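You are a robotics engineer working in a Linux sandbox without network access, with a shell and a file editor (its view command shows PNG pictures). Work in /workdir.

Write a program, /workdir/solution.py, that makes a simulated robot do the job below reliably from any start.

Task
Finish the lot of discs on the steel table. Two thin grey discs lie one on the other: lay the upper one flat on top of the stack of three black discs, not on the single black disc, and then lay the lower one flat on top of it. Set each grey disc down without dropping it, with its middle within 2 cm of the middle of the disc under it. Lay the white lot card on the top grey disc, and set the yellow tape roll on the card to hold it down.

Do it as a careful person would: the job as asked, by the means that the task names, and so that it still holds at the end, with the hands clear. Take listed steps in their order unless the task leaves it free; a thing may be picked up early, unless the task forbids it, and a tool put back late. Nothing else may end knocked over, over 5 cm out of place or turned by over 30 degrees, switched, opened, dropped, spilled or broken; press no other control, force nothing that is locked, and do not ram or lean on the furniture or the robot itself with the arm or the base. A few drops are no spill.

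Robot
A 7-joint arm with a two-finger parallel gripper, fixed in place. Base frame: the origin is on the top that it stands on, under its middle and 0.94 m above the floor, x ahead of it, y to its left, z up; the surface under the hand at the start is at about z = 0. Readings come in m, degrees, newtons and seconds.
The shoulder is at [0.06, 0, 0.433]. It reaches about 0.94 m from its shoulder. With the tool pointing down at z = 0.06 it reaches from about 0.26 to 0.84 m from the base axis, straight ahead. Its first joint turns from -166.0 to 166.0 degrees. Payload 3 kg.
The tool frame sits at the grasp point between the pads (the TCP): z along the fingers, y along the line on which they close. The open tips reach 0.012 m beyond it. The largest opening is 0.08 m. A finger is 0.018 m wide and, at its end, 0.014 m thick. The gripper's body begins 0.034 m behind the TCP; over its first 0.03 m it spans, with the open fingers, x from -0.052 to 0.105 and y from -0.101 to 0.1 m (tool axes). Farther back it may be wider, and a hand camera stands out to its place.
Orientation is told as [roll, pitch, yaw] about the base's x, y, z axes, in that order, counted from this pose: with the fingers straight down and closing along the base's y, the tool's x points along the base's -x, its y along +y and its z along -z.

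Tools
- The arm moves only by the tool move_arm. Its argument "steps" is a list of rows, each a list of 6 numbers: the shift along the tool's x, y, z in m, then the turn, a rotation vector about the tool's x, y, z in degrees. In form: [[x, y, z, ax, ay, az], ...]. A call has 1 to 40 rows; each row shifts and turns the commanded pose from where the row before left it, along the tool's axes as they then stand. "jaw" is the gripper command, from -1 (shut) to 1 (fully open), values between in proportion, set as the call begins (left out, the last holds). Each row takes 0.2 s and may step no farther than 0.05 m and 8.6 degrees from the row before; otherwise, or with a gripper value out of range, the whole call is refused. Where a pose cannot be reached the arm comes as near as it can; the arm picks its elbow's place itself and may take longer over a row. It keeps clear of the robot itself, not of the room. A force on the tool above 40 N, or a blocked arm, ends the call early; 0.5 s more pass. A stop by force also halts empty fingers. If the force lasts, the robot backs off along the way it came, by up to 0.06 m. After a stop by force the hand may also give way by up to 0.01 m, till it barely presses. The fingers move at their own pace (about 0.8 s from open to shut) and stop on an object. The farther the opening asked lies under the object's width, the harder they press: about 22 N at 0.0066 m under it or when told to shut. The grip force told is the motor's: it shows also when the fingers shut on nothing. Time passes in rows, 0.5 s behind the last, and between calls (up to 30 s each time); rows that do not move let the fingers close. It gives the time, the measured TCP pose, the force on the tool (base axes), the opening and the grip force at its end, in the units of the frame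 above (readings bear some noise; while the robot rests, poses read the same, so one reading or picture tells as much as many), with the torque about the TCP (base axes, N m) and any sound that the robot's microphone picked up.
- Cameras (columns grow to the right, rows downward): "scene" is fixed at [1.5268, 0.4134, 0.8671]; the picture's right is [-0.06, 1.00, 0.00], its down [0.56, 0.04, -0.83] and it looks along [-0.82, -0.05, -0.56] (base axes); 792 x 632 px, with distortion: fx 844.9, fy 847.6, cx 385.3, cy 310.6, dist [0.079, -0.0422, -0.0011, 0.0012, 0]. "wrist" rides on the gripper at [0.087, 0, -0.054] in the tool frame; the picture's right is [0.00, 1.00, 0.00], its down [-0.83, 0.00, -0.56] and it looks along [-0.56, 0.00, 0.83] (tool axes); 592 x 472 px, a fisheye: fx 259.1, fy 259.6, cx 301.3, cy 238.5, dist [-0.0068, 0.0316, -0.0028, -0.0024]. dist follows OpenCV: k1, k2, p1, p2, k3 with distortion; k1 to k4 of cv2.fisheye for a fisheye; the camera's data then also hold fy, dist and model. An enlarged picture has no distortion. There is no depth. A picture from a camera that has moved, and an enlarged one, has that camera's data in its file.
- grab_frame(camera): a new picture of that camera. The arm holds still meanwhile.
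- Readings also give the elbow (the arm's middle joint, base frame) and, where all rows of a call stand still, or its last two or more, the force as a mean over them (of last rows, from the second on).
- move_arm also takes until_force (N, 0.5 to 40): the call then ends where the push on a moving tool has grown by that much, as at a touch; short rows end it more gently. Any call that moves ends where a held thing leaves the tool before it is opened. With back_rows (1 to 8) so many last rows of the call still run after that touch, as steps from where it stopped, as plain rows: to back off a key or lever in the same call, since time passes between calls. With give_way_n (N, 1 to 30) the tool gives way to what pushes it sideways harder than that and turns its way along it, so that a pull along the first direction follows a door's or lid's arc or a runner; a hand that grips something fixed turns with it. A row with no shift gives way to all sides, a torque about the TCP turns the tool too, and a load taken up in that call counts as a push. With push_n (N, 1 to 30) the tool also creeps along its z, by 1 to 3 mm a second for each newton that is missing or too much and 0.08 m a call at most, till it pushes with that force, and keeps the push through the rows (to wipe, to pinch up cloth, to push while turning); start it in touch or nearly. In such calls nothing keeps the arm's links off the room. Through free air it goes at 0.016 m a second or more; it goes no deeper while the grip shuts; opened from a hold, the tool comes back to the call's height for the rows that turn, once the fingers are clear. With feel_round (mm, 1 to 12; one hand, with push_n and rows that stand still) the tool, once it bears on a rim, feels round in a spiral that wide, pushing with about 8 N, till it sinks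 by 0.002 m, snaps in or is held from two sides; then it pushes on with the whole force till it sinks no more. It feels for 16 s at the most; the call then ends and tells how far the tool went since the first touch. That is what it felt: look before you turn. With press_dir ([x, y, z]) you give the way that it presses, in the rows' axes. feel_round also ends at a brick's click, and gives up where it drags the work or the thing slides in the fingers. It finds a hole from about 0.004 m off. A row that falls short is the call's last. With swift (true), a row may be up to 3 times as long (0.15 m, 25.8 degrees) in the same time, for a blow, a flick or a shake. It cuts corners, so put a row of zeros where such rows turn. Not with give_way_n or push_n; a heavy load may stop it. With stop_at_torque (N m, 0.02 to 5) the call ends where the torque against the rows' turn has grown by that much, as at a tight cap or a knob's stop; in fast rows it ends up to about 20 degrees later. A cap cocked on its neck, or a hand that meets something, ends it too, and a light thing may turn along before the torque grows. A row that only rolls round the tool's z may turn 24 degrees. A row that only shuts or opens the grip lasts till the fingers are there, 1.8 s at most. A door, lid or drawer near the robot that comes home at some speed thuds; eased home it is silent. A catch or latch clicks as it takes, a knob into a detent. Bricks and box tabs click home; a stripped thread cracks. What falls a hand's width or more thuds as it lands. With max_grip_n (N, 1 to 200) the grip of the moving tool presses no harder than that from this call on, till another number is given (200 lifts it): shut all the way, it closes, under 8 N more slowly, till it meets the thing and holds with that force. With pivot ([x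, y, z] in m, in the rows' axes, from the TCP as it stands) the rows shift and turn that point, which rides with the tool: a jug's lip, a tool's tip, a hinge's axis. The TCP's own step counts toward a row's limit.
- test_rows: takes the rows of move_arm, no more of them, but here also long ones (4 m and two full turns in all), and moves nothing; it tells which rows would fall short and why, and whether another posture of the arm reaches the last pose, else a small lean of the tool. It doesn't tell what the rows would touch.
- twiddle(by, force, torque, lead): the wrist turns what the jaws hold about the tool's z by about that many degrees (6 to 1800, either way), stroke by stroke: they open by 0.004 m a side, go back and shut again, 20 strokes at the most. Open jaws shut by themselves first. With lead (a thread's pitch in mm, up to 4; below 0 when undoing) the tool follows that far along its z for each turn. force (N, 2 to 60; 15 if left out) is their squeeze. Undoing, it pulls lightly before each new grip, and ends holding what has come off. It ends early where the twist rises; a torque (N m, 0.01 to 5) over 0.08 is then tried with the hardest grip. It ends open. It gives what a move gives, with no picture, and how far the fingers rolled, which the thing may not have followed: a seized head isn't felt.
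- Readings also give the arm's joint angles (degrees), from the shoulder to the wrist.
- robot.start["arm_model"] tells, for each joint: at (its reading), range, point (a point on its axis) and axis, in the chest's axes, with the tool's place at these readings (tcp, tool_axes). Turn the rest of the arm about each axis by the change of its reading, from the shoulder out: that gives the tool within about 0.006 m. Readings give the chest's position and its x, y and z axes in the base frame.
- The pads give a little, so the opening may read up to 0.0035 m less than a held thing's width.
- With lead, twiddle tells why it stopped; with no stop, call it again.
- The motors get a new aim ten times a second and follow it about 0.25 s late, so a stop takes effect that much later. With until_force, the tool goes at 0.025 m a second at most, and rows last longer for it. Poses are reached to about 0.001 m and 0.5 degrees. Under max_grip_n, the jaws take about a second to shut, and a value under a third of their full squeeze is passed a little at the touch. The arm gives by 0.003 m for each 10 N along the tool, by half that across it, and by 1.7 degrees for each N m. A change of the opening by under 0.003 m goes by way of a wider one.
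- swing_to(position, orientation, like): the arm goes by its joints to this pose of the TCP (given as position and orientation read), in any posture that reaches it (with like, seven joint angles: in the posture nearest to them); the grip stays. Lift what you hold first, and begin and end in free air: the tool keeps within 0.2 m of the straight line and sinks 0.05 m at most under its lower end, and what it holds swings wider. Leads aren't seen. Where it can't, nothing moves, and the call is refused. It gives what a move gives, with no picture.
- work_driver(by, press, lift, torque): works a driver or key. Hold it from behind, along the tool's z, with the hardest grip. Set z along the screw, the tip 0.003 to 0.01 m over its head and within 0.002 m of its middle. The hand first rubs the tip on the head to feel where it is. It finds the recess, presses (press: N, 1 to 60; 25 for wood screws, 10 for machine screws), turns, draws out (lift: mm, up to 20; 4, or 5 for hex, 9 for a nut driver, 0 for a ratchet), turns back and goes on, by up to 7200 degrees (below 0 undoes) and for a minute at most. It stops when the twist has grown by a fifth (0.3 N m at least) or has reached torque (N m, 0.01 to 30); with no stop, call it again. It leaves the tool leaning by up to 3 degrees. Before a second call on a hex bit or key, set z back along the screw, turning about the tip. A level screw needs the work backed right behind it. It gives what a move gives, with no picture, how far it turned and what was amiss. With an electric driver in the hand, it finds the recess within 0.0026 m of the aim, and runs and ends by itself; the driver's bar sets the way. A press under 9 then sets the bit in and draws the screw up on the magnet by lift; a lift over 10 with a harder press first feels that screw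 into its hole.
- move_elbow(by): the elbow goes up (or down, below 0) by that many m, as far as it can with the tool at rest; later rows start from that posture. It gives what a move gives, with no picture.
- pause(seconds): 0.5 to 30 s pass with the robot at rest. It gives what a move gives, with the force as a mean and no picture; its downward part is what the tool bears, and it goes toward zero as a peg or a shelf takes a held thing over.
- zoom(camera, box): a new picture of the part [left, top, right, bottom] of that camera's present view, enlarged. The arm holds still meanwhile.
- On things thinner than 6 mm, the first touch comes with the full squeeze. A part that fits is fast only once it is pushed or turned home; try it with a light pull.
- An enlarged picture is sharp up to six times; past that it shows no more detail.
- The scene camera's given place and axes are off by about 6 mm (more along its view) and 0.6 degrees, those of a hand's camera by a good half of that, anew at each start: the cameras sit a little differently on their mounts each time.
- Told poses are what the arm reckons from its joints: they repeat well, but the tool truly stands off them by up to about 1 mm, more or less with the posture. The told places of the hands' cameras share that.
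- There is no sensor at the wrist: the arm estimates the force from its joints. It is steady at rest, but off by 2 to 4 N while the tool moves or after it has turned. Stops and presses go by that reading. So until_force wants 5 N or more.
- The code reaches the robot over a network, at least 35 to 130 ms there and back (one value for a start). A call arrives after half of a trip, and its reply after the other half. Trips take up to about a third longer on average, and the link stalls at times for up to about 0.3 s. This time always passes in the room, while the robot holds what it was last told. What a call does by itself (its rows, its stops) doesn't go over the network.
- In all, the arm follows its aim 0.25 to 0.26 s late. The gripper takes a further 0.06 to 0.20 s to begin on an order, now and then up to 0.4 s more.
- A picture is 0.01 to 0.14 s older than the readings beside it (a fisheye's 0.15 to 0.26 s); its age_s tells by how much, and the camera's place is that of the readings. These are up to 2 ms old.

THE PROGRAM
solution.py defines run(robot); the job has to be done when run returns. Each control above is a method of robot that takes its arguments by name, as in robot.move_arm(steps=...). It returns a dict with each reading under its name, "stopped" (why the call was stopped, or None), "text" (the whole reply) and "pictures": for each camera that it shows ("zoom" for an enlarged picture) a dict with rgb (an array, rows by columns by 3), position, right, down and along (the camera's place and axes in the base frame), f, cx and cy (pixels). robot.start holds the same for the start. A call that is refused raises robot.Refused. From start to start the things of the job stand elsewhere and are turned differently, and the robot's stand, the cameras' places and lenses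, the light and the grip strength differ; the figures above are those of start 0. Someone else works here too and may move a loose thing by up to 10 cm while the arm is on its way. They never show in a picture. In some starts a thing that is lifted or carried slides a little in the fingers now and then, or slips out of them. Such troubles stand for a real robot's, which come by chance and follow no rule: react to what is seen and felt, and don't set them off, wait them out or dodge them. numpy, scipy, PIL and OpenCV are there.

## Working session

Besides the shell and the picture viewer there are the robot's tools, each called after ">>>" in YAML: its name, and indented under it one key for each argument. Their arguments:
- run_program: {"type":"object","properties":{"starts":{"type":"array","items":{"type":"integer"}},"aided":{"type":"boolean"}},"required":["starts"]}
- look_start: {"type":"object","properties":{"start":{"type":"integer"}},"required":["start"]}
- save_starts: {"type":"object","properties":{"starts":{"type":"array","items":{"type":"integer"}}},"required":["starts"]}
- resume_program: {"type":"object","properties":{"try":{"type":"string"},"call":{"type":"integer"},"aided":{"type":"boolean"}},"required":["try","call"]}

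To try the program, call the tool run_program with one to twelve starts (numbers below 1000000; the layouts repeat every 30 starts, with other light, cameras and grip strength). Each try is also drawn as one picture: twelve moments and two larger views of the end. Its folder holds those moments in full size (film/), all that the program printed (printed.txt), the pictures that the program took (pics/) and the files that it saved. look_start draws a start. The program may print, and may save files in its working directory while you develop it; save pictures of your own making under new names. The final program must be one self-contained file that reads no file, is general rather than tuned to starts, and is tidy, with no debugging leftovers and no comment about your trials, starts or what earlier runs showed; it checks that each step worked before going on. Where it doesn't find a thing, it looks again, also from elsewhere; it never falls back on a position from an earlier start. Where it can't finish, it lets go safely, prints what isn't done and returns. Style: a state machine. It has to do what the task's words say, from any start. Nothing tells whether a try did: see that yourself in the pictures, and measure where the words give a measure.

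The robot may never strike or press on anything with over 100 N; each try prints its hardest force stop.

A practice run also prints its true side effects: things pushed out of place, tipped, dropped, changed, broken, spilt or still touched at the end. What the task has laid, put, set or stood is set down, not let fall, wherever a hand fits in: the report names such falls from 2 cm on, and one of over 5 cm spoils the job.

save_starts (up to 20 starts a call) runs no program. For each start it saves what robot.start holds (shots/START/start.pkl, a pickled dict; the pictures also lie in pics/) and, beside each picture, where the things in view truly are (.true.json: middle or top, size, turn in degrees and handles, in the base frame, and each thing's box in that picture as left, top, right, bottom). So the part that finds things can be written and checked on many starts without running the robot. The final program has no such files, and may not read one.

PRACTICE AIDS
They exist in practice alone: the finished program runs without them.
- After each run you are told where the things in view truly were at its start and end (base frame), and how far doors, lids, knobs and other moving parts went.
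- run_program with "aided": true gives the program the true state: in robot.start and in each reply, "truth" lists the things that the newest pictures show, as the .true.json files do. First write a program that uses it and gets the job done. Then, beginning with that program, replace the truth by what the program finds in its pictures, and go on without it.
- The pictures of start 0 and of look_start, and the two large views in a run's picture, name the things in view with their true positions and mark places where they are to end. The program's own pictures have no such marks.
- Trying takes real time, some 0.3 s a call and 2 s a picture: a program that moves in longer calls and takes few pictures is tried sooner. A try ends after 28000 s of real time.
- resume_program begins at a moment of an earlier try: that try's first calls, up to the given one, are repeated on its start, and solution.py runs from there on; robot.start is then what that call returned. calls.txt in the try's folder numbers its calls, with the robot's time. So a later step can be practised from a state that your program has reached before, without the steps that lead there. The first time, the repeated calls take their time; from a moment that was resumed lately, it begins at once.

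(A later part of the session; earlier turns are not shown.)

```bash
cd /workdir; cat runs/010_start28/log.txt | cut -c1-260
```

```text
--- tiny row 46.5 [0.3248, 0.3097, 0.0265] [0.1, 0.1, 75.7] F [0.3, 0.1, -0.3] None T [0.18, -0.01, -0.08] op 0.056 g 0.0 
tiny{'jaw': -1} 52.3 [0.3241, 0.3089, 0.0264] [0.1, 0.1, 75.4] F [-1.1, -1.5, -2.0] None T [-0.05, -0.68, -0.29] op 0.0464 g 26.2 
  pause 53.4 [0.3242, 0.3089, 0.0264] [0.1, 0.1, 75.4] F [1.1, -3.4, -0.3] [-0.08, -1.91, -0.52] T [0.11, -0.55, -0.29] op 0.0464 g 26.0 
  pause 54.5 [0.3243, 0.3089, 0.0264] [0.1, 0.1, 75.4] F [1.4, -4.0, -0.7] [0.23, -2.91, -0.03] T [0.15, -0.73, -0.29] op 0.0464 g 26.1 
  pause 55.6 [0.3242, 0.3089, 0.0264] [0.1, 0.1, 75.4] F [2.1, -4.8, 0.6] [0.58, -3.57, 0.5] T [0.19, -0.68, -0.32] op 0.0464 g 26.4 
  pause 56.7 [0.3242, 0.309, 0.0264] [0.1, 0.1, 75.4] F [1.6, -3.7, 2.4] [0.92, -3.5, 1.1] T [0.25, 0.83, -0.23] op 0.0464 g 26.0 
  pause 57.8 [0.3242, 0.309, 0.0264] [0.1, 0.1, 75.5] F [-0.8, -3.4, 1.3] [0.22, -3.71, 1.03] T [0.19, 0.72, -0.17] op 0.0464 g 25.7 
  pause 58.8 [0.3242, 0.309, 0.0264] [0.1, 0.1, 75.5] F [-0.8, -3.9, -0.3] [-0.18, -4.03, 1.2] T [0.09, -0.72, -0.37] op 0.0464 g 26.2 
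open{'jaw': 0.3999999999999999} 59.8 [0.3249, 0.3097, 0.0266] [0.1, 0.1, 75.5] F [0.8, -1.5, 0.1] [-0.05, -3.08, 0.47] T [0.37, 0.02, -0.27] op 0.0564 g 0.1 
--- tiny row 59.8 [0.3249, 0.3097, 0.0266] [0.1, 0.1, 75.5] F [0.8, -1.5, 0.1] [-0.05, -3.08, 0.47] T [0.37, 0.02, -0.27] op 0.0564 g 0.1 
tiny{'jaw': -1} 65.6 [0.3245, 0.3093, 0.0266] [0.0, 0.1, 75.5] F [0.0, -0.8, 0.0] None T [0.07, -0.59, -0.31] op 0.0464 g 26.0 
  pause 66.7 [0.3245, 0.3093, 0.0266] [0.0, 0.1, 75.5] F [0.2, -0.4, 0.1] [0.02, -0.6, 0.69] T [0.11, -0.54, -0.36] op 0.0464 g 25.5 
  pause 67.7 [0.3245, 0.3093, 0.0266] [0.0, 0.1, 75.5] F [0.1, -0.4, 1.4] [-0.07, -0.5, 0.82] T [0.53, 0.51, -0.27] op 0.0464 g 26.7 
  pause 68.8 [0.3245, 0.3093, 0.0266] [0.0, 0.1, 75.5] F [-0.4, -0.7, 0.3] [-0.11, -0.62, 0.86] T [0.15, -0.66, -0.34] op 0.0464 g 25.9 
  pause 69.9 [0.3245, 0.3093, 0.0266] [0.0, 0.1, 75.4] F [-0.2, -0.5, 2.1] [-0.22, -0.81, 1.25] T [0.55, 0.45, -0.26] op 0.0464 g 26.0 
  pause 70.9 [0.3245, 0.3093, 0.0266] [0.1, 0.1, 75.4] F [-0.9, -0.6, 0.6] [-0.57, -0.7, 1.19] T [0.16, -0.71, -0.3] op 0.0464 g 25.6 
  pause 72.0 [0.3245, 0.3093, 0.0266] [0.1, 0.1, 75.4] F [-1.4, -0.3, 0.4] [-1.18, -0.25, 1.29] T [0.11, -0.76, -0.34] op 0.0464 g 26.1 
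open{'jaw': 0.3999999999999999} 73.2 [0.3245, 0.3093, 0.0265] [0.0, 0.1, 75.4] F [-0.8, 0.8, 0.7] [-0.79, 0.16, 0.79] T [0.21, -0.22, -0.2] op 0.0562 g 0.2 
--- soft 73.2 [0.3245, 0.3093, 0.0265] [0.0, 0.1, 75.4] F [-0.8, 0.8, 0.7] [-0.79, 0.16, 0.79] T [0.21, -0.22, -0.2] op 0.0562 g 0.2 
soft{'jaw': -1, 'max_grip_n': 6} 78.8 [0.3245, 0.3093, 0.0265] [0.0, 0.0, 75.4] F [-1.1, -0.8, 1.1] [-1.37, -0.3, 0.96] T [0.34, -0.05, -0.25] op 0.0465 g 4.7 
hard{'jaw': -1, 'max_grip_n': 200} 80.0 [0.3244, 0.3093, 0.0265] [0.0, 0.0, 75.4] F [-0.9, -0.6, 2.0] [-1.05, -0.88, 0.95] T [0.41, 0.26, -0.24] op 0.0464 g 25.9 
open{'jaw': 0.3999999999999999} 81.0 [0.3244, 0.3093, 0.0265] [0.0, 0.0, 75.4] F [-0.4, -0.6, 1.0] [-0.66, -0.63, 1.01] T [0.31, -0.14, -0.23] op 0.0564 g 0.0 
--- soft 81.0 [0.3244, 0.3093, 0.0265] [0.0, 0.0, 75.4] F [-0.4, -0.6, 1.0] [-0.66, -0.63, 1.01] T [0.31, -0.14, -0.23] op 0.0564 g 0.0 
soft{'jaw': -1, 'max_grip_n': 6} 86.6 [0.3244, 0.3092, 0.0265] [0.0, 0.0, 75.4] F [-0.6, -1.3, 1.9] [-0.55, -0.92, 1.45] T [0.33, 0.0, -0.28] op 0.0465 g 4.7 
hard{'jaw': -1, 'max_grip_n': 200} 87.8 [0.3244, 0.3092, 0.0265] [0.0, 0.0, 75.3] F [-1.3, 0.2, 1.6] [-0.51, -0.81, 1.35] T [0.24, 0.43, -0.27] op 0.0464 g 26.3 
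open{'jaw': 0.3999999999999999} 88.9 [0.3244, 0.3092, 0.0264] [0.0, 0.0, 75.8] F [0.1, -1.4, 1.1] [-0.09, -0.89, 1.24] T [0.36, -0.02, -0.22] op 0.0564 g 0.0 
--- soft 88.9 [0.3244, 0.3092, 0.0264] [0.0, 0.0, 75.8] F [0.1, -1.4, 1.1] [-0.09, -0.89, 1.24] T [0.36, -0.02, -0.22] op 0.0564 g 0.0 
soft{'jaw': -1, 'max_grip_n': 6} 94.5 [0.3245, 0.3093, 0.0264] [0.0, 0.0, 75.7] F [0.7, -0.5, 0.1] [0.47, -0.93, 0.74] T [0.28, -0.18, -0.27] op 0.0465 g 5.6 
hard{'jaw': -1, 'max_grip_n': 200} 95.7 [0.3245, 0.3093, 0.0265] [-0.1, 0.0, 75.5] F [0.6, -0.4, 1.5] [0.35, -0.54, 0.51] T [0.29, 0.59, -0.2] op 0.0464 g 26.2 
open{'jaw': 0.3999999999999999} 96.7 [0.3245, 0.3093, 0.0264] [0.0, 0.0, 75.5] F [0.3, -0.7, 0.7] [0.35, -0.81, 0.77] T [0.24, 0.0, -0.14] op 0.0564 g 0.1 
--- steps 96.7 [0.3245, 0.3093, 0.0264] [0.0, 0.0, 75.5] F [0.3, -0.7, 0.7] [0.35, -0.81, 0.77] T [0.24, 0.0, -0.14] op 0.0564 g 0.1 
s{'jaw': 0.2999999999999998} 97.9 [0.3245, 0.3093, 0.0264] [0.0, 0.0, 75.5] F [0.5, -0.3, 0.8] [0.48, -0.52, 0.58] T [0.17, 0.02, -0.14] op 0.0524 g 0.1 
s{'jaw': 0.19999999999999996} 98.8 [0.3245, 0.3093, 0.0263] [0.0, 0.0, 75.5] F [0.5, -0.6, 1.2] [0.48, -0.46, 0.92] T [0.21, 0.02, -0.13] op 0.0485 g 0.0 
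s{'jaw': 0.11249999999999982} 100.1 [0.3245, 0.3093, 0.0264] [-0.2, 0.0, 75.5] F [-0.6, -0.8, 0.3] [-0.22, -0.58, 1.08] T [0.18, -0.36, -0.08] op 0.0465 g 5.6 
s{'jaw': -0.050000000000000044} 105.7 [0.3245, 0.3092, 0.0264] [-0.2, 0.0, 75.4] F [-0.8, -0.6, 1.1] [-0.36, -0.84, 0.6] T [0.35, 0.4, -0.12] op 0.0464 g 23.2 
s{'jaw': -1} 111.2 [0.3244, 0.3092, 0.0264] [-0.2, 0.0, 75.4] F [-0.7, -1.2, 0.2] [-1.06, -1.23, -0.12] T [0.43, 0.43, -0.19] op 0.0464 g 23.0 
open{'jaw': 0.3999999999999999} 112.8 [0.3245, 0.3101, 0.0262] [0.0, 0.0, 75.5] F [0.3, -1.0, -1.4] [-0.41, -1.15, -0.67] T [0.27, 0.02, -0.12] op 0.0562 g 0.1 
--- steps 112.8 [0.3245, 0.3101, 0.0262] [0.0, 0.0, 75.5] F [0.3, -1.0, -1.4] [-0.41, -1.15, -0.67] T [0.27, 0.02, -0.12] op 0.0562 g 0.1 
s{'jaw': 0.2999999999999998} 113.6 [0.3245, 0.3102, 0.0261] [0.0, 0.0, 75.5] F [-0.1, -1.0, -1.7] [0.07, -0.96, -1.4] T [0.33, -0.02, -0.13] op 0.0522 g 0.2 
s{'jaw': 0.19999999999999996} 114.6 [0.3246, 0.3098, 0.0261] [0.0, 0.0, 75.5] F [-0.5, -0.9, -1.2] [-0.32, -0.79, -1.44] T [0.21, -0.06, -0.16] op 0.0483 g 0.1 
s{'jaw': 0.11249999999999982} 115.8 [0.3247, 0.309, 0.0261] [0.0, 0.0, 75.7] F [0.2, -3.4, 0.6] [0.26, -1.96, -0.93] T [0.28, 0.09, -0.05] op 0.0465 g 6.1 
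s{'jaw': -0.050000000000000044} 121.4 [0.3246, 0.3088, 0.0261] [0.0, 0.0, 75.4] F [1.4, 0.3, 0.8] [0.23, -0.96, -0.26] T [0.12, 0.71, -0.2] op 0.0464 g 25.5 
s{'jaw': -1} 127.0 [0.3246, 0.3088, 0.0261] [0.0, 0.0, 75.4] F [2.2, -1.9, -1.2] [1.75, -0.63, -0.25] T [0.04, -0.37, -0.22] op 0.0464 g 25.6 
open{'jaw': 0.3999999999999999} 128.0 [0.3242, 0.3102, 0.0262] [0.0, 0.0, 75.4] F [2.2, -1.2, -1.3] [2.31, -1.65, -1.11] T [0.16, 0.18, -0.09] op 0.0564 g 0.0 
--- steps 128.0 [0.3242, 0.3102, 0.0262] [0.0, 0.0, 75.4] F [2.2, -1.2, -1.3] [2.31, -1.65, -1.11] T [0.16, 0.18, -0.09] op 0.0564 g 0.0 
s{'jaw': 0.2999999999999998} 128.9 [0.3248, 0.3092, 0.0261] [0.0, 0.0, 75.4] F [2.1, -1.0, -0.9] [1.98, -1.14, -1.14] T [0.13, 0.19, -0.06] op 0.0524 g 0.0 
s{'jaw': 0.19999999999999996} 129.7 [0.3248, 0.3092, 0.0261] [0.0, 0.0, 75.4] F [1.9, -1.2, -0.9] [2.13, -1.15, -1.03] T [0.15, 0.17, -0.06] op 0.0485 g 0.0 
s{'jaw': 0.11249999999999982} 131.0 [0.3248, 0.3091, 0.0261] [0.0, 0.0, 75.4] F [2.3, -2.2, -0.7] [2.26, -1.67, -0.6] T [0.24, 0.21, -0.09] op 0.0465 g 5.1 
s{'jaw': -0.050000000000000044} 136.5 [0.3245, 0.3093, 0.0261] [0.0, 0.0, 75.2] F [3.5, -5.8, 0.5] [2.46, -4.25, 0.01] T [0.15, -0.45, -0.18] op 0.0464 g 20.9 
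s{'jaw': -1} 142.1 [0.3245, 0.3093, 0.0261] [0.0, 0.0, 75.3] F [0.0, -4.1, 1.4] [-0.13, -4.12, 2.29] T [0.08, -0.41, -0.26] op 0.0464 g 26.2 
open{'jaw': 0.3999999999999999} 143.6 [0.3244, 0.3096, 0.026] [0.0, 0.0, 75.3] F [2.2, -1.5, 0.7] [2.12, -1.85, 0.84] T [0.24, 0.18, -0.06] op 0.0564 g 0.0 
```

```bash
cd /workdir && cat build.sh && wc -l src/* && cat src/a_head.py src/b_vision.py
```

```text
#!/bin/bash
cd /workdir; cat src/a_head.py src/b_vision.py src/c_arm.py src/d_plan.py src/e_job.py > solution.py
[ "$1" = dev ] && cat src/z_dev.py >> solution.py
python3 -m py_compile solution.py && wc -l solution.py
  153 src/a_head.py
  370 src/b_vision.py
  158 src/c_arm.py
  270 src/d_plan.py
  336 src/e_job.py
   40 src/z_dev.py
 1327 total
"""Finishes the lot of discs: both grey discs onto the black stack, then the lot card, then the tape roll.

A disc is held by the web between its middle hole and one of the six holes round it. The card is
pinched across its width, after being drawn nearer if the hand cannot stand upright over it. The
roll is held from outside. The scene camera gives rough places; the wrist camera, calibrated on
the holes of the stack, measures each thing just before it is gripped and again after it is laid.

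Lengths are in metres, angles in degrees, forces in newtons; places are in the base frame.
"""
from dataclasses import dataclass, field, replace
from enum import Enum, auto
from itertools import product

import cv2
import numpy as np
from scipy.ndimage import gaussian_filter1d, maximum_filter
from scipy.optimize import least_squares
from scipy.spatial import ConvexHull
from scipy.spatial.transform import Rotation

# The things of the job.
DISC_RADIUS = 0.155
GREY_THICK = 0.013
STACK_HEIGHT = 0.060
HOLE_RADIUS = 0.014
HOLE_PITCH = 0.070
CARD_LENGTH = 0.127
CARD_WIDTH = 0.076
CARD_THICK = 0.002
ROLL_RADIUS = 0.0335
ROLL_WALL = 0.015
ROLL_HEIGHT = 0.040

# The robot.
TIP = 0.012                    # the fingertips reach this far beyond the TCP
FINGER_THICK = 0.014
WIDE_OPEN = 0.080
SHOULDER = np.array([0.06, 0.0, 0.433])
HAND_LENGTH = 0.2071           # from the TCP back to the wrist's axis
WRIST_OFFSET = 0.088
MOST_STRETCH = 0.712
LEAST_RADIUS = 0.28
TWIST_MIDDLE = 45.0            # the tool's yaw, less its azimuth, in the middle of the last joint's range
TWIST_PLAY = 148.0
STAND_LOW = np.array([-0.20, -0.14, 0.07])     # the plate that the arm stands on
STAND_HIGH = np.array([0.14, 0.215, 0.10])
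STAND_BERTH = 0.04                             # the arm will not bring the hand nearer to that plate
TRAVEL_HEIGHT = 0.20
TOOL_DOWN = np.diag([-1.0, 1.0, -1.0])
UP = np.array([0.0, 0.0, 1.0])


# ---------------------------------------------------------------------------------- geometry

def heading(angle):
    """The level unit vector (or vectors) at this angle from the base's x."""
    a = np.radians(angle)
    return np.stack([np.cos(a), np.sin(a), np.zeros_like(a)], axis=-1)


def bearing(vector):
    return np.degrees(np.arctan2(vector[..., 1], vector[..., 0]))


def wrap(angle, period=360.0):
    return (angle + period / 2) % period - period / 2


def apart(a, b):
    """The level distance between places."""
    return np.linalg.norm((np.asarray(a) - np.asarray(b))[..., :2], axis=-1)


def at_height(place, z):
    return np.array([place[0], place[1], z])


def turn(vector):
    """The rotation matrix of a rotation vector in degrees."""
    return Rotation.from_rotvec(vector, degrees=True).as_matrix()


def turn_vector(matrix):
    return Rotation.from_matrix(matrix).as_rotvec(degrees=True)


def box_corners(xs, ys, zs):
    return np.array(list(product(xs, ys, zs)), float)


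@dataclass(frozen=True)
class Pose:
    """A place, a yaw (not wrapped) and a lean after it, as a level rotation vector.

    For a thing the place is the middle of its top face; for the tool it is the TCP.
    """
    place: np.ndarray
    yaw: float = 0.0
    lean: np.ndarray = field(default_factory=lambda: np.zeros(3))

    @property
    def axes(self):
        return turn(self.lean) @ turn(self.yaw * UP)

    @property
    def tool_axes(self):
        return self.axes @ TOOL_DOWN

    @property
    def tilt(self):
        return float(np.linalg.norm(self.lean))

    @staticmethod
    def of(place, axes, near_yaw=0.0):
        swing = np.cross(UP, axes[:, 2])
        sine = np.linalg.norm(swing)
        lean = swing / max(sine, 1e-12) * np.degrees(np.arctan2(sine, axes[2, 2]))
        yaw = bearing((turn(-lean) @ axes)[:, 0])
        return Pose(np.array(place, float), near_yaw + wrap(yaw - near_yaw), lean)

    def carry(self, points):
        """Points given in this pose's own axes, in the base frame."""
        return self.place + points @ self.axes.T

    def shifted(self, by):
        return replace(self, place=self.place + by)

    def at(self, z):
        return replace(self, place=at_height(self.place, z))

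    def toward(self, other, part):
        return Pose(self.place + part * (other.place - self.place),
                    self.yaw + part * (other.yaw - self.yaw),
                    self.lean + part * (other.lean - self.lean))


    def backed(self, by):
        """This tool pose drawn back along the fingers."""
        return self.shifted(by * self.axes[:, 2])


def carried(tool, thing, goal):
    """The tool's pose once the thing that it holds has gone from its pose to the goal."""
    change = goal.axes @ thing.axes.T
    return Pose.of(goal.place + change @ (tool.place - thing.place), change @ tool.axes,
                   tool.yaw + goal.yaw - thing.yaw)


def path(start, end, pace):
    """Poses from start (left out) to end, at most pace and a like turn apart."""
    angle = abs(end.yaw - start.yaw) + np.linalg.norm(end.lean - start.lean)
    count = int(max(np.linalg.norm(end.place - start.place) / pace, angle / min(300 * pace, 7.0)) + 0.999)
    return [start.toward(end, (k + 1) / count) for k in range(count)]

# ------------------------------------------------------------------------------------ vision

HOLES = np.vstack([np.zeros(3), HOLE_PITCH * heading(np.arange(0.0, 360.0, 60.0))])


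class View:
    """A picture with its camera: maps between places and pixels."""

    def __init__(self, picture, mount=np.zeros(6)):
        self.rgb = np.asarray(picture["rgb"], np.float32)
        self.fisheye = picture.get("model") == "fisheye"
        self.focal = np.array([picture["f"], picture.get("fy", picture["f"])])
        self.middle = np.array([picture["cx"], picture["cy"]])
        self.dist = np.asarray(picture.get("dist", np.zeros(5)), float)
        self.told_place = np.asarray(picture["position"], float)
        told = np.column_stack([picture["right"], picture["down"], picture["along"]])
        self.told_axes = Rotation.from_matrix(told).as_matrix()
        self.remount(mount)
        self.shade = np.log(cv2.GaussianBlur(self.rgb.mean(axis=2), (0, 0), 0.6) + 25)
        self.clear = np.zeros(self.shade.shape, np.uint8)
        self.clear[2:-2, 2:-2] = 1
        if self.fisheye:
            rows, columns = np.indices(self.shade.shape)
            off_axis = np.hypot(columns - self.middle[0], rows - self.middle[1])
            self.clear[off_axis > 0.485 * self.shade.shape[1]] = 0

    def remount(self, mount):
        """Corrects the told camera by a shift and a turn, both in its own axes."""
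        self.place = self.told_place + self.told_axes @ mount[:3]
        self.axes = self.told_axes @ turn(mount[3:])

    def hide(self, points):
        """Marks the part of the picture that the convex body with these corners covers."""
        outline = cv2.convexHull(np.int32(np.round(self.pixels(points))))
        cv2.fillConvexPoly(self.clear, outline, 0)
        cv2.polylines(self.clear, [outline], True, 0, 7)

    def hide_hand(self, tool, opening):
        half = opening / 2
        boxes = [box_corners((-0.033, 0.033), (y, y + 0.0208), (-0.033, -0.06))
                 for y in np.linspace(-0.104, 0.104, 10, endpoint=False)]
        for side in (1, -1):
            tip = box_corners((-0.010, 0.010), (half - 0.002, half + 0.015), (TIP + 0.001,))
            root = box_corners((-0.012, 0.012), (half - 0.002, half + 0.029), (-0.02, -0.04))
            boxes.append(np.vstack([tip, root]) * [1, side, 1])
        for box in boxes:
            self.hide(tool.place + box @ tool.tool_axes.T)

    def _bend(self, angle):
        return angle * np.polyval([*self.dist[3::-1], 1.0], angle ** 2)

    def pixels(self, places):
        x, y, z = np.moveaxis((places - self.place) @ self.axes, -1, 0)
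        if self.fisheye:
            off = np.hypot(x, y) + 1e-12
            scale = self._bend(np.minimum(np.arctan2(off, z), 1.5)) / off
            u, v = x * scale, y * scale
        else:
            depth = np.maximum(z, 0.8 * np.hypot(x, y) + 1e-9)
            x, y = x / depth, y / depth
            k1, k2, p1, p2, k3 = self.dist
            r2 = x * x + y * y
            scale = 1 + r2 * (k1 + r2 * (k2 + r2 * k3))
            u = x * scale + 2 * p1 * x * y + p2 * (r2 + 2 * x * x)
            v = y * scale + 2 * p2 * x * y + p1 * (r2 + 2 * y * y)
        return np.stack([u, v], axis=-1) * self.focal + self.middle

    def on_plane(self, pixels, z):
        """Where the rays of these pixels meet the level plane at height z."""
        flat = (np.asarray(pixels, float) - self.middle) / self.focal
        if self.fisheye:
            bent = np.linalg.norm(flat, axis=1) + 1e-12
            angles = np.linspace(0, 1.4, 1400)
            angle = np.interp(bent, self._bend(angles), angles)
            rays = np.column_stack([flat * (np.sin(angle) / bent)[:, None], np.cos(angle)])
        else:
            straight = cv2.undistortPoints(flat[:, None], np.eye(3), self.dist)[:, 0]
            rays = np.column_stack([straight, np.ones(len(flat))])
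        rays = rays @ self.axes.T
        return self.place + rays * ((z - self.place[2]) / np.minimum(rays[:, 2:], -1e-3))

    def sample(self, places, image=None):
        """The image (log brightness by default) at a 2-D array of places, and which of them show."""
        pixels = self.pixels(places).astype(np.float32)
        values = cv2.remap(self.shade if image is None else image, pixels, None,
                           cv2.INTER_LINEAR, borderMode=cv2.BORDER_REPLICATE)
        return values, cv2.remap(self.clear, pixels, None, cv2.INTER_NEAREST) > 0

    def edges(self, points, normals, reach):
        """Along each normal, the offset of the steepest rise in brightness, its size, and if it shows."""
        steps = np.linspace(-1.5 * reach, 1.5 * reach, 61)
        values, shown = self.sample(points[:, None] + steps[:, None] * normals[:, None])
        smooth = gaussian_filter1d(values, 2.0, axis=1, mode="nearest")
        slope = np.gradient(smooth, axis=1)
        rows = np.arange(len(points))
        best = 10 + np.argmax(slope[:, 10:51], axis=1)
        before, peak, after = (slope[rows, best + k] for k in (-1, 0, 1))
        between = np.clip(0.5 * (before - after) / np.minimum(before - 2 * peak + after, -1e-9), -1, 1)
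        rise = smooth[rows, best + 8] - smooth[rows, best - 8]
        visible = shown[rows, best + 8] & shown[rows, best - 8] & shown[:, 30]
        return steps[best] + between * (steps[1] - steps[0]), rise, visible


class Plan:
    """A view laid out on a level plane as if seen from above, as a field of edge directions."""
    CELL = 0.002

    def __init__(self, view, middle, half):
        self.size = 2 * int(half / self.CELL) + 1
        self.corner = middle - self.CELL * (self.size // 2) * np.array([1.0, 1.0, 0.0])
        rows, columns = np.indices((self.size, self.size))
        shade, shown = view.sample(self.place(columns, rows))
        self.shown = cv2.erode(shown.astype(np.float32), np.ones((5, 5), np.uint8))
        shade = cv2.GaussianBlur(shade, (0, 0), 0.8)
        slope = np.dstack([cv2.Sobel(shade, cv2.CV_32F, *order, scale=0.125) for order in ((1, 0), (0, 1))])
        self.rise = slope * (self.shown / (np.linalg.norm(slope, axis=2) + 0.02))[..., None]

    def place(self, column, row):
        return self.corner + self.CELL * np.stack([column, row, np.zeros_like(row)], axis=-1)

    def read(self, image, places):
        cells = np.round((places - self.corner)[..., :2] / self.CELL).astype(int)
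        cells = np.clip(cells, 0, self.size - 1)
        return image[cells[..., 1], cells[..., 0]]

    def peaks(self, score, least, count):
        rows, columns = np.nonzero((score == maximum_filter(score, 11)) & (score > least))
        order = np.argsort(-score[rows, columns])[:count]
        return self.place(columns[order], rows[order])


def robust_solve(matrix, wanted, scale):
    """Linear least squares that pays little heed to rows which miss by more than scale."""
    weight = np.ones(len(wanted))
    for soft in scale * np.array([4, 3, 2, 1, 1, 1]):
        answer = np.linalg.lstsq(matrix * weight[:, None], wanted * weight, rcond=None)[0]
        miss = wanted - matrix @ answer
        weight = 1 / (1 + (miss / soft) ** 2)
    return answer, miss


def pixel_size(view, place):
    return np.linalg.norm(place - view.place) / view.focal[0]


@dataclass
class Sighting:
    """A thing as one view shows it; for a disc also the holes that were measured."""
    pose: Pose
    view: View
    score: float
    holes: np.ndarray = None
    pixels: np.ndarray = None


def measure_holes(view, disc, reach):
    """The numbers and middle pixels of the disc's holes whose rims show as circles."""
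    spokes = heading(np.arange(0.0, 360.0, 10.0))
    normals = spokes @ disc.axes.T
    numbers, middles = [], []
    for number, middle in enumerate(disc.carry(HOLES)):
        offset, rise, shown = view.edges(middle + HOLE_RADIUS * normals, normals, reach)
        good = shown & (rise > 0.04)
        if shown.mean() < 0.75 or good.mean() < 0.5:
            continue
        slack = max(0.0007, 0.5 * pixel_size(view, middle))
        fit, miss = robust_solve(np.column_stack([spokes[good, :2], np.ones(good.sum())]), offset[good], slack)
        if np.sum(np.abs(miss) < 1.5 * slack) >= 0.5 * len(spokes) and abs(fit[2]) < 0.004:
            numbers.append(number)
            middles.append(middle + disc.axes[:, :2] @ fit[:2])
    return np.array(numbers, int), view.pixels(np.reshape(middles, (-1, 3)))


def fit_disc(view, disc, holes, pixels, may_tilt):
    """The pose of a disc from the pixels of its holes, and the largest miss in pixels."""
    def pose(x):
        return Pose(x[:3], x[3], np.array([*x[4:], 0.0]) if may_tilt else np.zeros(3))

    def misses(x):
        return (view.pixels(pose(x).carry(HOLES[holes])) - pixels).ravel()

    first = [*disc.place, disc.yaw] + (list(disc.lean[:2]) if may_tilt else [])
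    fit = least_squares(misses, first, x_scale="jac", loss="soft_l1")
    return pose(fit.x), np.abs(fit.fun).max()


def measure_disc(view, disc, may_tilt=False):
    """Refines a rough pose of a disc; None if its holes are not there."""
    for reach in (0.007, 0.004, 0.003):
        holes, pixels = measure_holes(view, disc, reach)
        if len(holes) < 4:
            return None
        disc, miss = fit_disc(view, disc, holes, pixels, may_tilt)
    if miss * pixel_size(view, disc.place) > 0.003:
        return None
    return Sighting(disc, view, len(holes), holes, pixels)


def find_discs(view, middle, half):
    """All discs whose tops lie near the height of middle, by their pattern of holes."""
    plan = Plan(view, middle, half)
    y, x = np.mgrid[-10:11, -10:11] * plan.CELL
    radius = np.hypot(x, y) + 1e-9
    ring = np.exp(-0.5 * ((radius - HOLE_RADIUS) / 0.0015) ** 2)
    ring /= ring.sum()
    roundness = sum(cv2.filter2D(plan.rise[..., k], -1, ring * along / radius) for k, along in enumerate((x, y)))
    shown = cv2.filter2D(plan.shown, -1, ring)
    votes = maximum_filter(roundness, 5) - 0.2 * shown
    spots = plan.peaks(roundness, 0.2, 80)
    guesses = []
    for first, second in product(spots, spots):
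        scale = apart(first, second) / HOLE_PITCH
        if not 0.75 < scale < 1.3:
            continue
        yaw = bearing(second - first)
        pattern = scale * HOLES @ turn(yaw * UP).T
        for centre in (first, first + pattern[2]):
            place = view.place + (centre - view.place) / scale
            guesses.append((plan.read(votes, centre + pattern).sum(), centre, Pose(place, yaw)))
    found, tried = [], []
    for vote, centre, guess in sorted(guesses, key=lambda g: -g[0]):
        if vote < 0.8 or len(tried) >= 12:
            break
        if any(apart(centre, c) < near for c, near in tried):
            continue
        seen = measure_disc(view, guess)
        if seen is None or len(seen.holes) < 7:
            leaning = measure_disc(view, guess, may_tilt=True)
            if leaning and len(leaning.holes) >= 6 and (seen is None or len(leaning.holes) > len(seen.holes)):
                seen = leaning
        good = seen is not None and len(seen.holes) >= 5 and -0.03 < seen.pose.place[2] < 0.16
        tried.append((centre, 0.15 if good else 0.01))
        if good:
            found.append(seen)
    return found


def redness(seen):
    """Log of red over blue on a disc's face: the black discs are browner than the grey ones."""
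    face = np.array([r * heading(np.arange(0.0, 360.0, 5.0)) for r in np.linspace(0.095, 0.14, 8)])
    colours, shown = seen.view.sample(seen.pose.carry(face), seen.view.rgb)
    red, _, blue = np.median(colours[shown], axis=0) + 1
    return float(np.log(red / blue))


def card_outline():
    """Points round the card in its own axes, their inward normals, and the side of each."""
    points, normals, sides = [], [], []
    for side, angle in enumerate((0.0, 90.0, 180.0, 270.0)):
        depth, span = (CARD_WIDTH, CARD_LENGTH) if side % 2 else (CARD_LENGTH, CARD_WIDTH)
        for along in np.linspace(-0.46, 0.46, int(span / 0.004)) * span:
            points.append(depth / 2 * heading(angle) + along * heading(angle + 90))
            normals.append(-heading(angle))
            sides.append(side)
    return np.array(points), np.array(normals), np.array(sides)


CARD_POINTS, CARD_NORMALS, CARD_SIDES = card_outline()


def measure_card(view, card):
    """Refines a rough pose of the card by its edges; None unless they fit and it bears print."""
    swing = np.cross(CARD_POINTS, CARD_NORMALS)[:, 2]
    grow = np.sum(CARD_POINTS * CARD_NORMALS, axis=1)
    matrix = np.column_stack([CARD_NORMALS[:, :2], swing, grow])
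    slack = max(0.0006, 0.6 * pixel_size(view, card.place))
    scale = 1.0
    for reach in (0.008, 0.005, 0.003):
        offset, rise, shown = view.edges(card.carry(scale * CARD_POINTS), CARD_NORMALS @ card.axes.T, reach)
        good = shown & (rise > 0.03)
        if good.sum() < 30:
            return None
        steady = np.diag([0.05, 0.05, 0.005, 0.02])
        fit, miss = robust_solve(np.vstack([matrix[good], steady]),
                                 np.concatenate([offset[good], [0, 0, 0, 0.02 * (1 - scale)]]), slack)
        card = replace(card, place=card.carry(np.array([*fit[:2], 0.0])), yaw=card.yaw + np.degrees(fit[2]))
        scale += fit[3]
    fitting = np.zeros(len(good), bool)
    fitting[good] = np.abs(miss[:-4]) < 1.5 * slack
    sides = [fitting[CARD_SIDES == side].mean() for side in range(4)]
    if sorted(sides)[1] < 0.25 or fitting.sum() < 0.6 * shown.sum() or abs(scale - 1) > 0.07:
        return None
    return Sighting(card, view, fitting.mean()) if bears_print(view, card) else None


def bears_print(view, card):
    """Whether the face is pale paper with dark print along just one of its long edges."""
    y, x = np.meshgrid(np.linspace(-0.033, 0.033, 45), np.linspace(-0.055, 0.055, 75), indexing="ij")
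    colours, shown = view.sample(card.carry(np.dstack([x, y, np.zeros_like(x)])), view.rgb)
    if shown.mean() < 0.5:
        return False
    paper = np.percentile(colours[shown], 70, axis=0)
    grey = colours.mean(axis=2).astype(np.float32)
    around = cv2.morphologyEx(grey, cv2.MORPH_CLOSE, np.ones((7, 7), np.uint8))
    ink = (grey < 0.7 * around) & shown
    blank, printed = sorted(ink[side * y > 0.008].mean() for side in (1, -1))
    return paper.min() > 70 and paper.min() > 0.7 * paper.max() and printed > 0.025 and blank < 0.5 * printed


def find_card(view, middle, half):
    """The card, if it lies flat with its top near the height of middle."""
    plan = Plan(view, middle, half)
    long, short = (int(round(size / 2 / plan.CELL)) for size in (CARD_LENGTH, CARD_WIDTH))
    rise = cv2.GaussianBlur(plan.rise, (0, 0), 1.0)
    shape = (plan.size, plan.size)
    best, yaws = np.zeros(shape, np.float32), np.zeros(shape, np.float32)
    for yaw in np.arange(0.0, 180.0, 5.0):
        square = cv2.getRotationMatrix2D((plan.size // 2, plan.size // 2), yaw, 1.0)
        level = cv2.warpAffine(rise, square, shape) @ np.float32(square[:, :2].T)
        ends = cv2.blur(level[..., 0], (1, 2 * short - 3))
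        flanks = cv2.blur(level[..., 1], (2 * long - 3, 1))
        sides = np.stack([np.roll(ends, long, 1), -np.roll(ends, -long, 1),
                          np.roll(flanks, short, 0), -np.roll(flanks, -short, 0)])
        score = cv2.warpAffine((sides.sum(0) - sides.max(0)) / 3, square, shape,
                               flags=cv2.INTER_LINEAR | cv2.WARP_INVERSE_MAP)
        yaws[score > best] = yaw
        best = np.maximum(best, score)
    seen = [measure_card(view, Pose(spot, float(plan.read(yaws, spot)))) for spot in plan.peaks(best, 0.12, 8)]
    return max(filter(None, seen), key=lambda s: s.score, default=None)


def find_roll(view, middle, half):
    """The tape roll, if it stands with its top at the height of middle, by its yellow outline."""
    red, green, blue = np.moveaxis(cv2.GaussianBlur(view.rgb, (0, 0), 0.8), 2, 0)
    yellow = (np.minimum(red, green) - blue > 0.28 * green + 5) & (green > 0.8 * red) & (red > 0.75 * green)
    yellow = cv2.morphologyEx(np.uint8(yellow) & view.clear, cv2.MORPH_CLOSE, np.ones((3, 3), np.uint8))
    inner = cv2.erode(view.clear, np.ones((5, 5), np.uint8))
    found = []
    for contour in cv2.findContours(yellow, cv2.RETR_EXTERNAL, cv2.CHAIN_APPROX_NONE)[0]:
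        outline = contour[:, 0][inner[contour[:, 0, 1], contour[:, 0, 0]] > 0]
        if len(outline) < 40 or cv2.contourArea(contour) < 150:
            continue
        top = view.on_plane(outline, middle[2])[:, :2]
        drop = view.on_plane(outline, middle[2] - ROLL_HEIGHT)[:, :2] - top
        first = np.median(top + drop / 2, axis=0)
        if apart(first, middle[:2]) > half:
            continue

        def misses(x):
            part = np.clip(np.sum((x[:2] - top) * drop, axis=1) / (np.sum(drop * drop, axis=1) + 1e-12), 0, 1)
            return np.linalg.norm(top + part[:, None] * drop - x[:2], axis=1) - x[2]

        slack = max(0.0015, 1.2 * pixel_size(view, at_height(first, middle[2])))
        fit = least_squares(misses, [*first, ROLL_RADIUS], loss="cauchy", f_scale=slack)
        fitting = np.mean(np.abs(fit.fun) < slack)
        if fitting > 0.55 and abs(fit.x[2] - ROLL_RADIUS) < 0.003 + slack:
            found.append(Sighting(Pose(at_height(fit.x, middle[2])), view, fitting))
    return max(found, key=lambda s: s.score, default=None)


def fit_mount(sightings, height):
    """The wrist camera's mounting error and the pose of a flat disc of known height, from several views.

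    Also gives the mean miss in pixels, which is large if the views do not agree.
    """
    first = sightings[0].pose
    spreads = np.array([0.005] * 3 + [0.5] * 3)

    def misses(x):
        rows = []
        for seen in sightings:
            seen.view.remount(x[:6])
            disc = Pose(x[6:9], x[9] + 60 * round((seen.pose.yaw - first.yaw) / 60))
            rows.append((seen.view.pixels(disc.carry(HOLES[seen.holes])) - seen.pixels).ravel() / 0.3)
        return np.concatenate(rows + [x[:6] / spreads, [(x[8] - height) / 0.0005]])

    fit = least_squares(misses, [0.0] * 6 + [*first.place, first.yaw], x_scale="jac", loss="soft_l1")
    return fit.x[:6], Pose(fit.x[6:9], fit.x[9]), 0.3 * np.abs(fit.fun[:-7]).mean()
```

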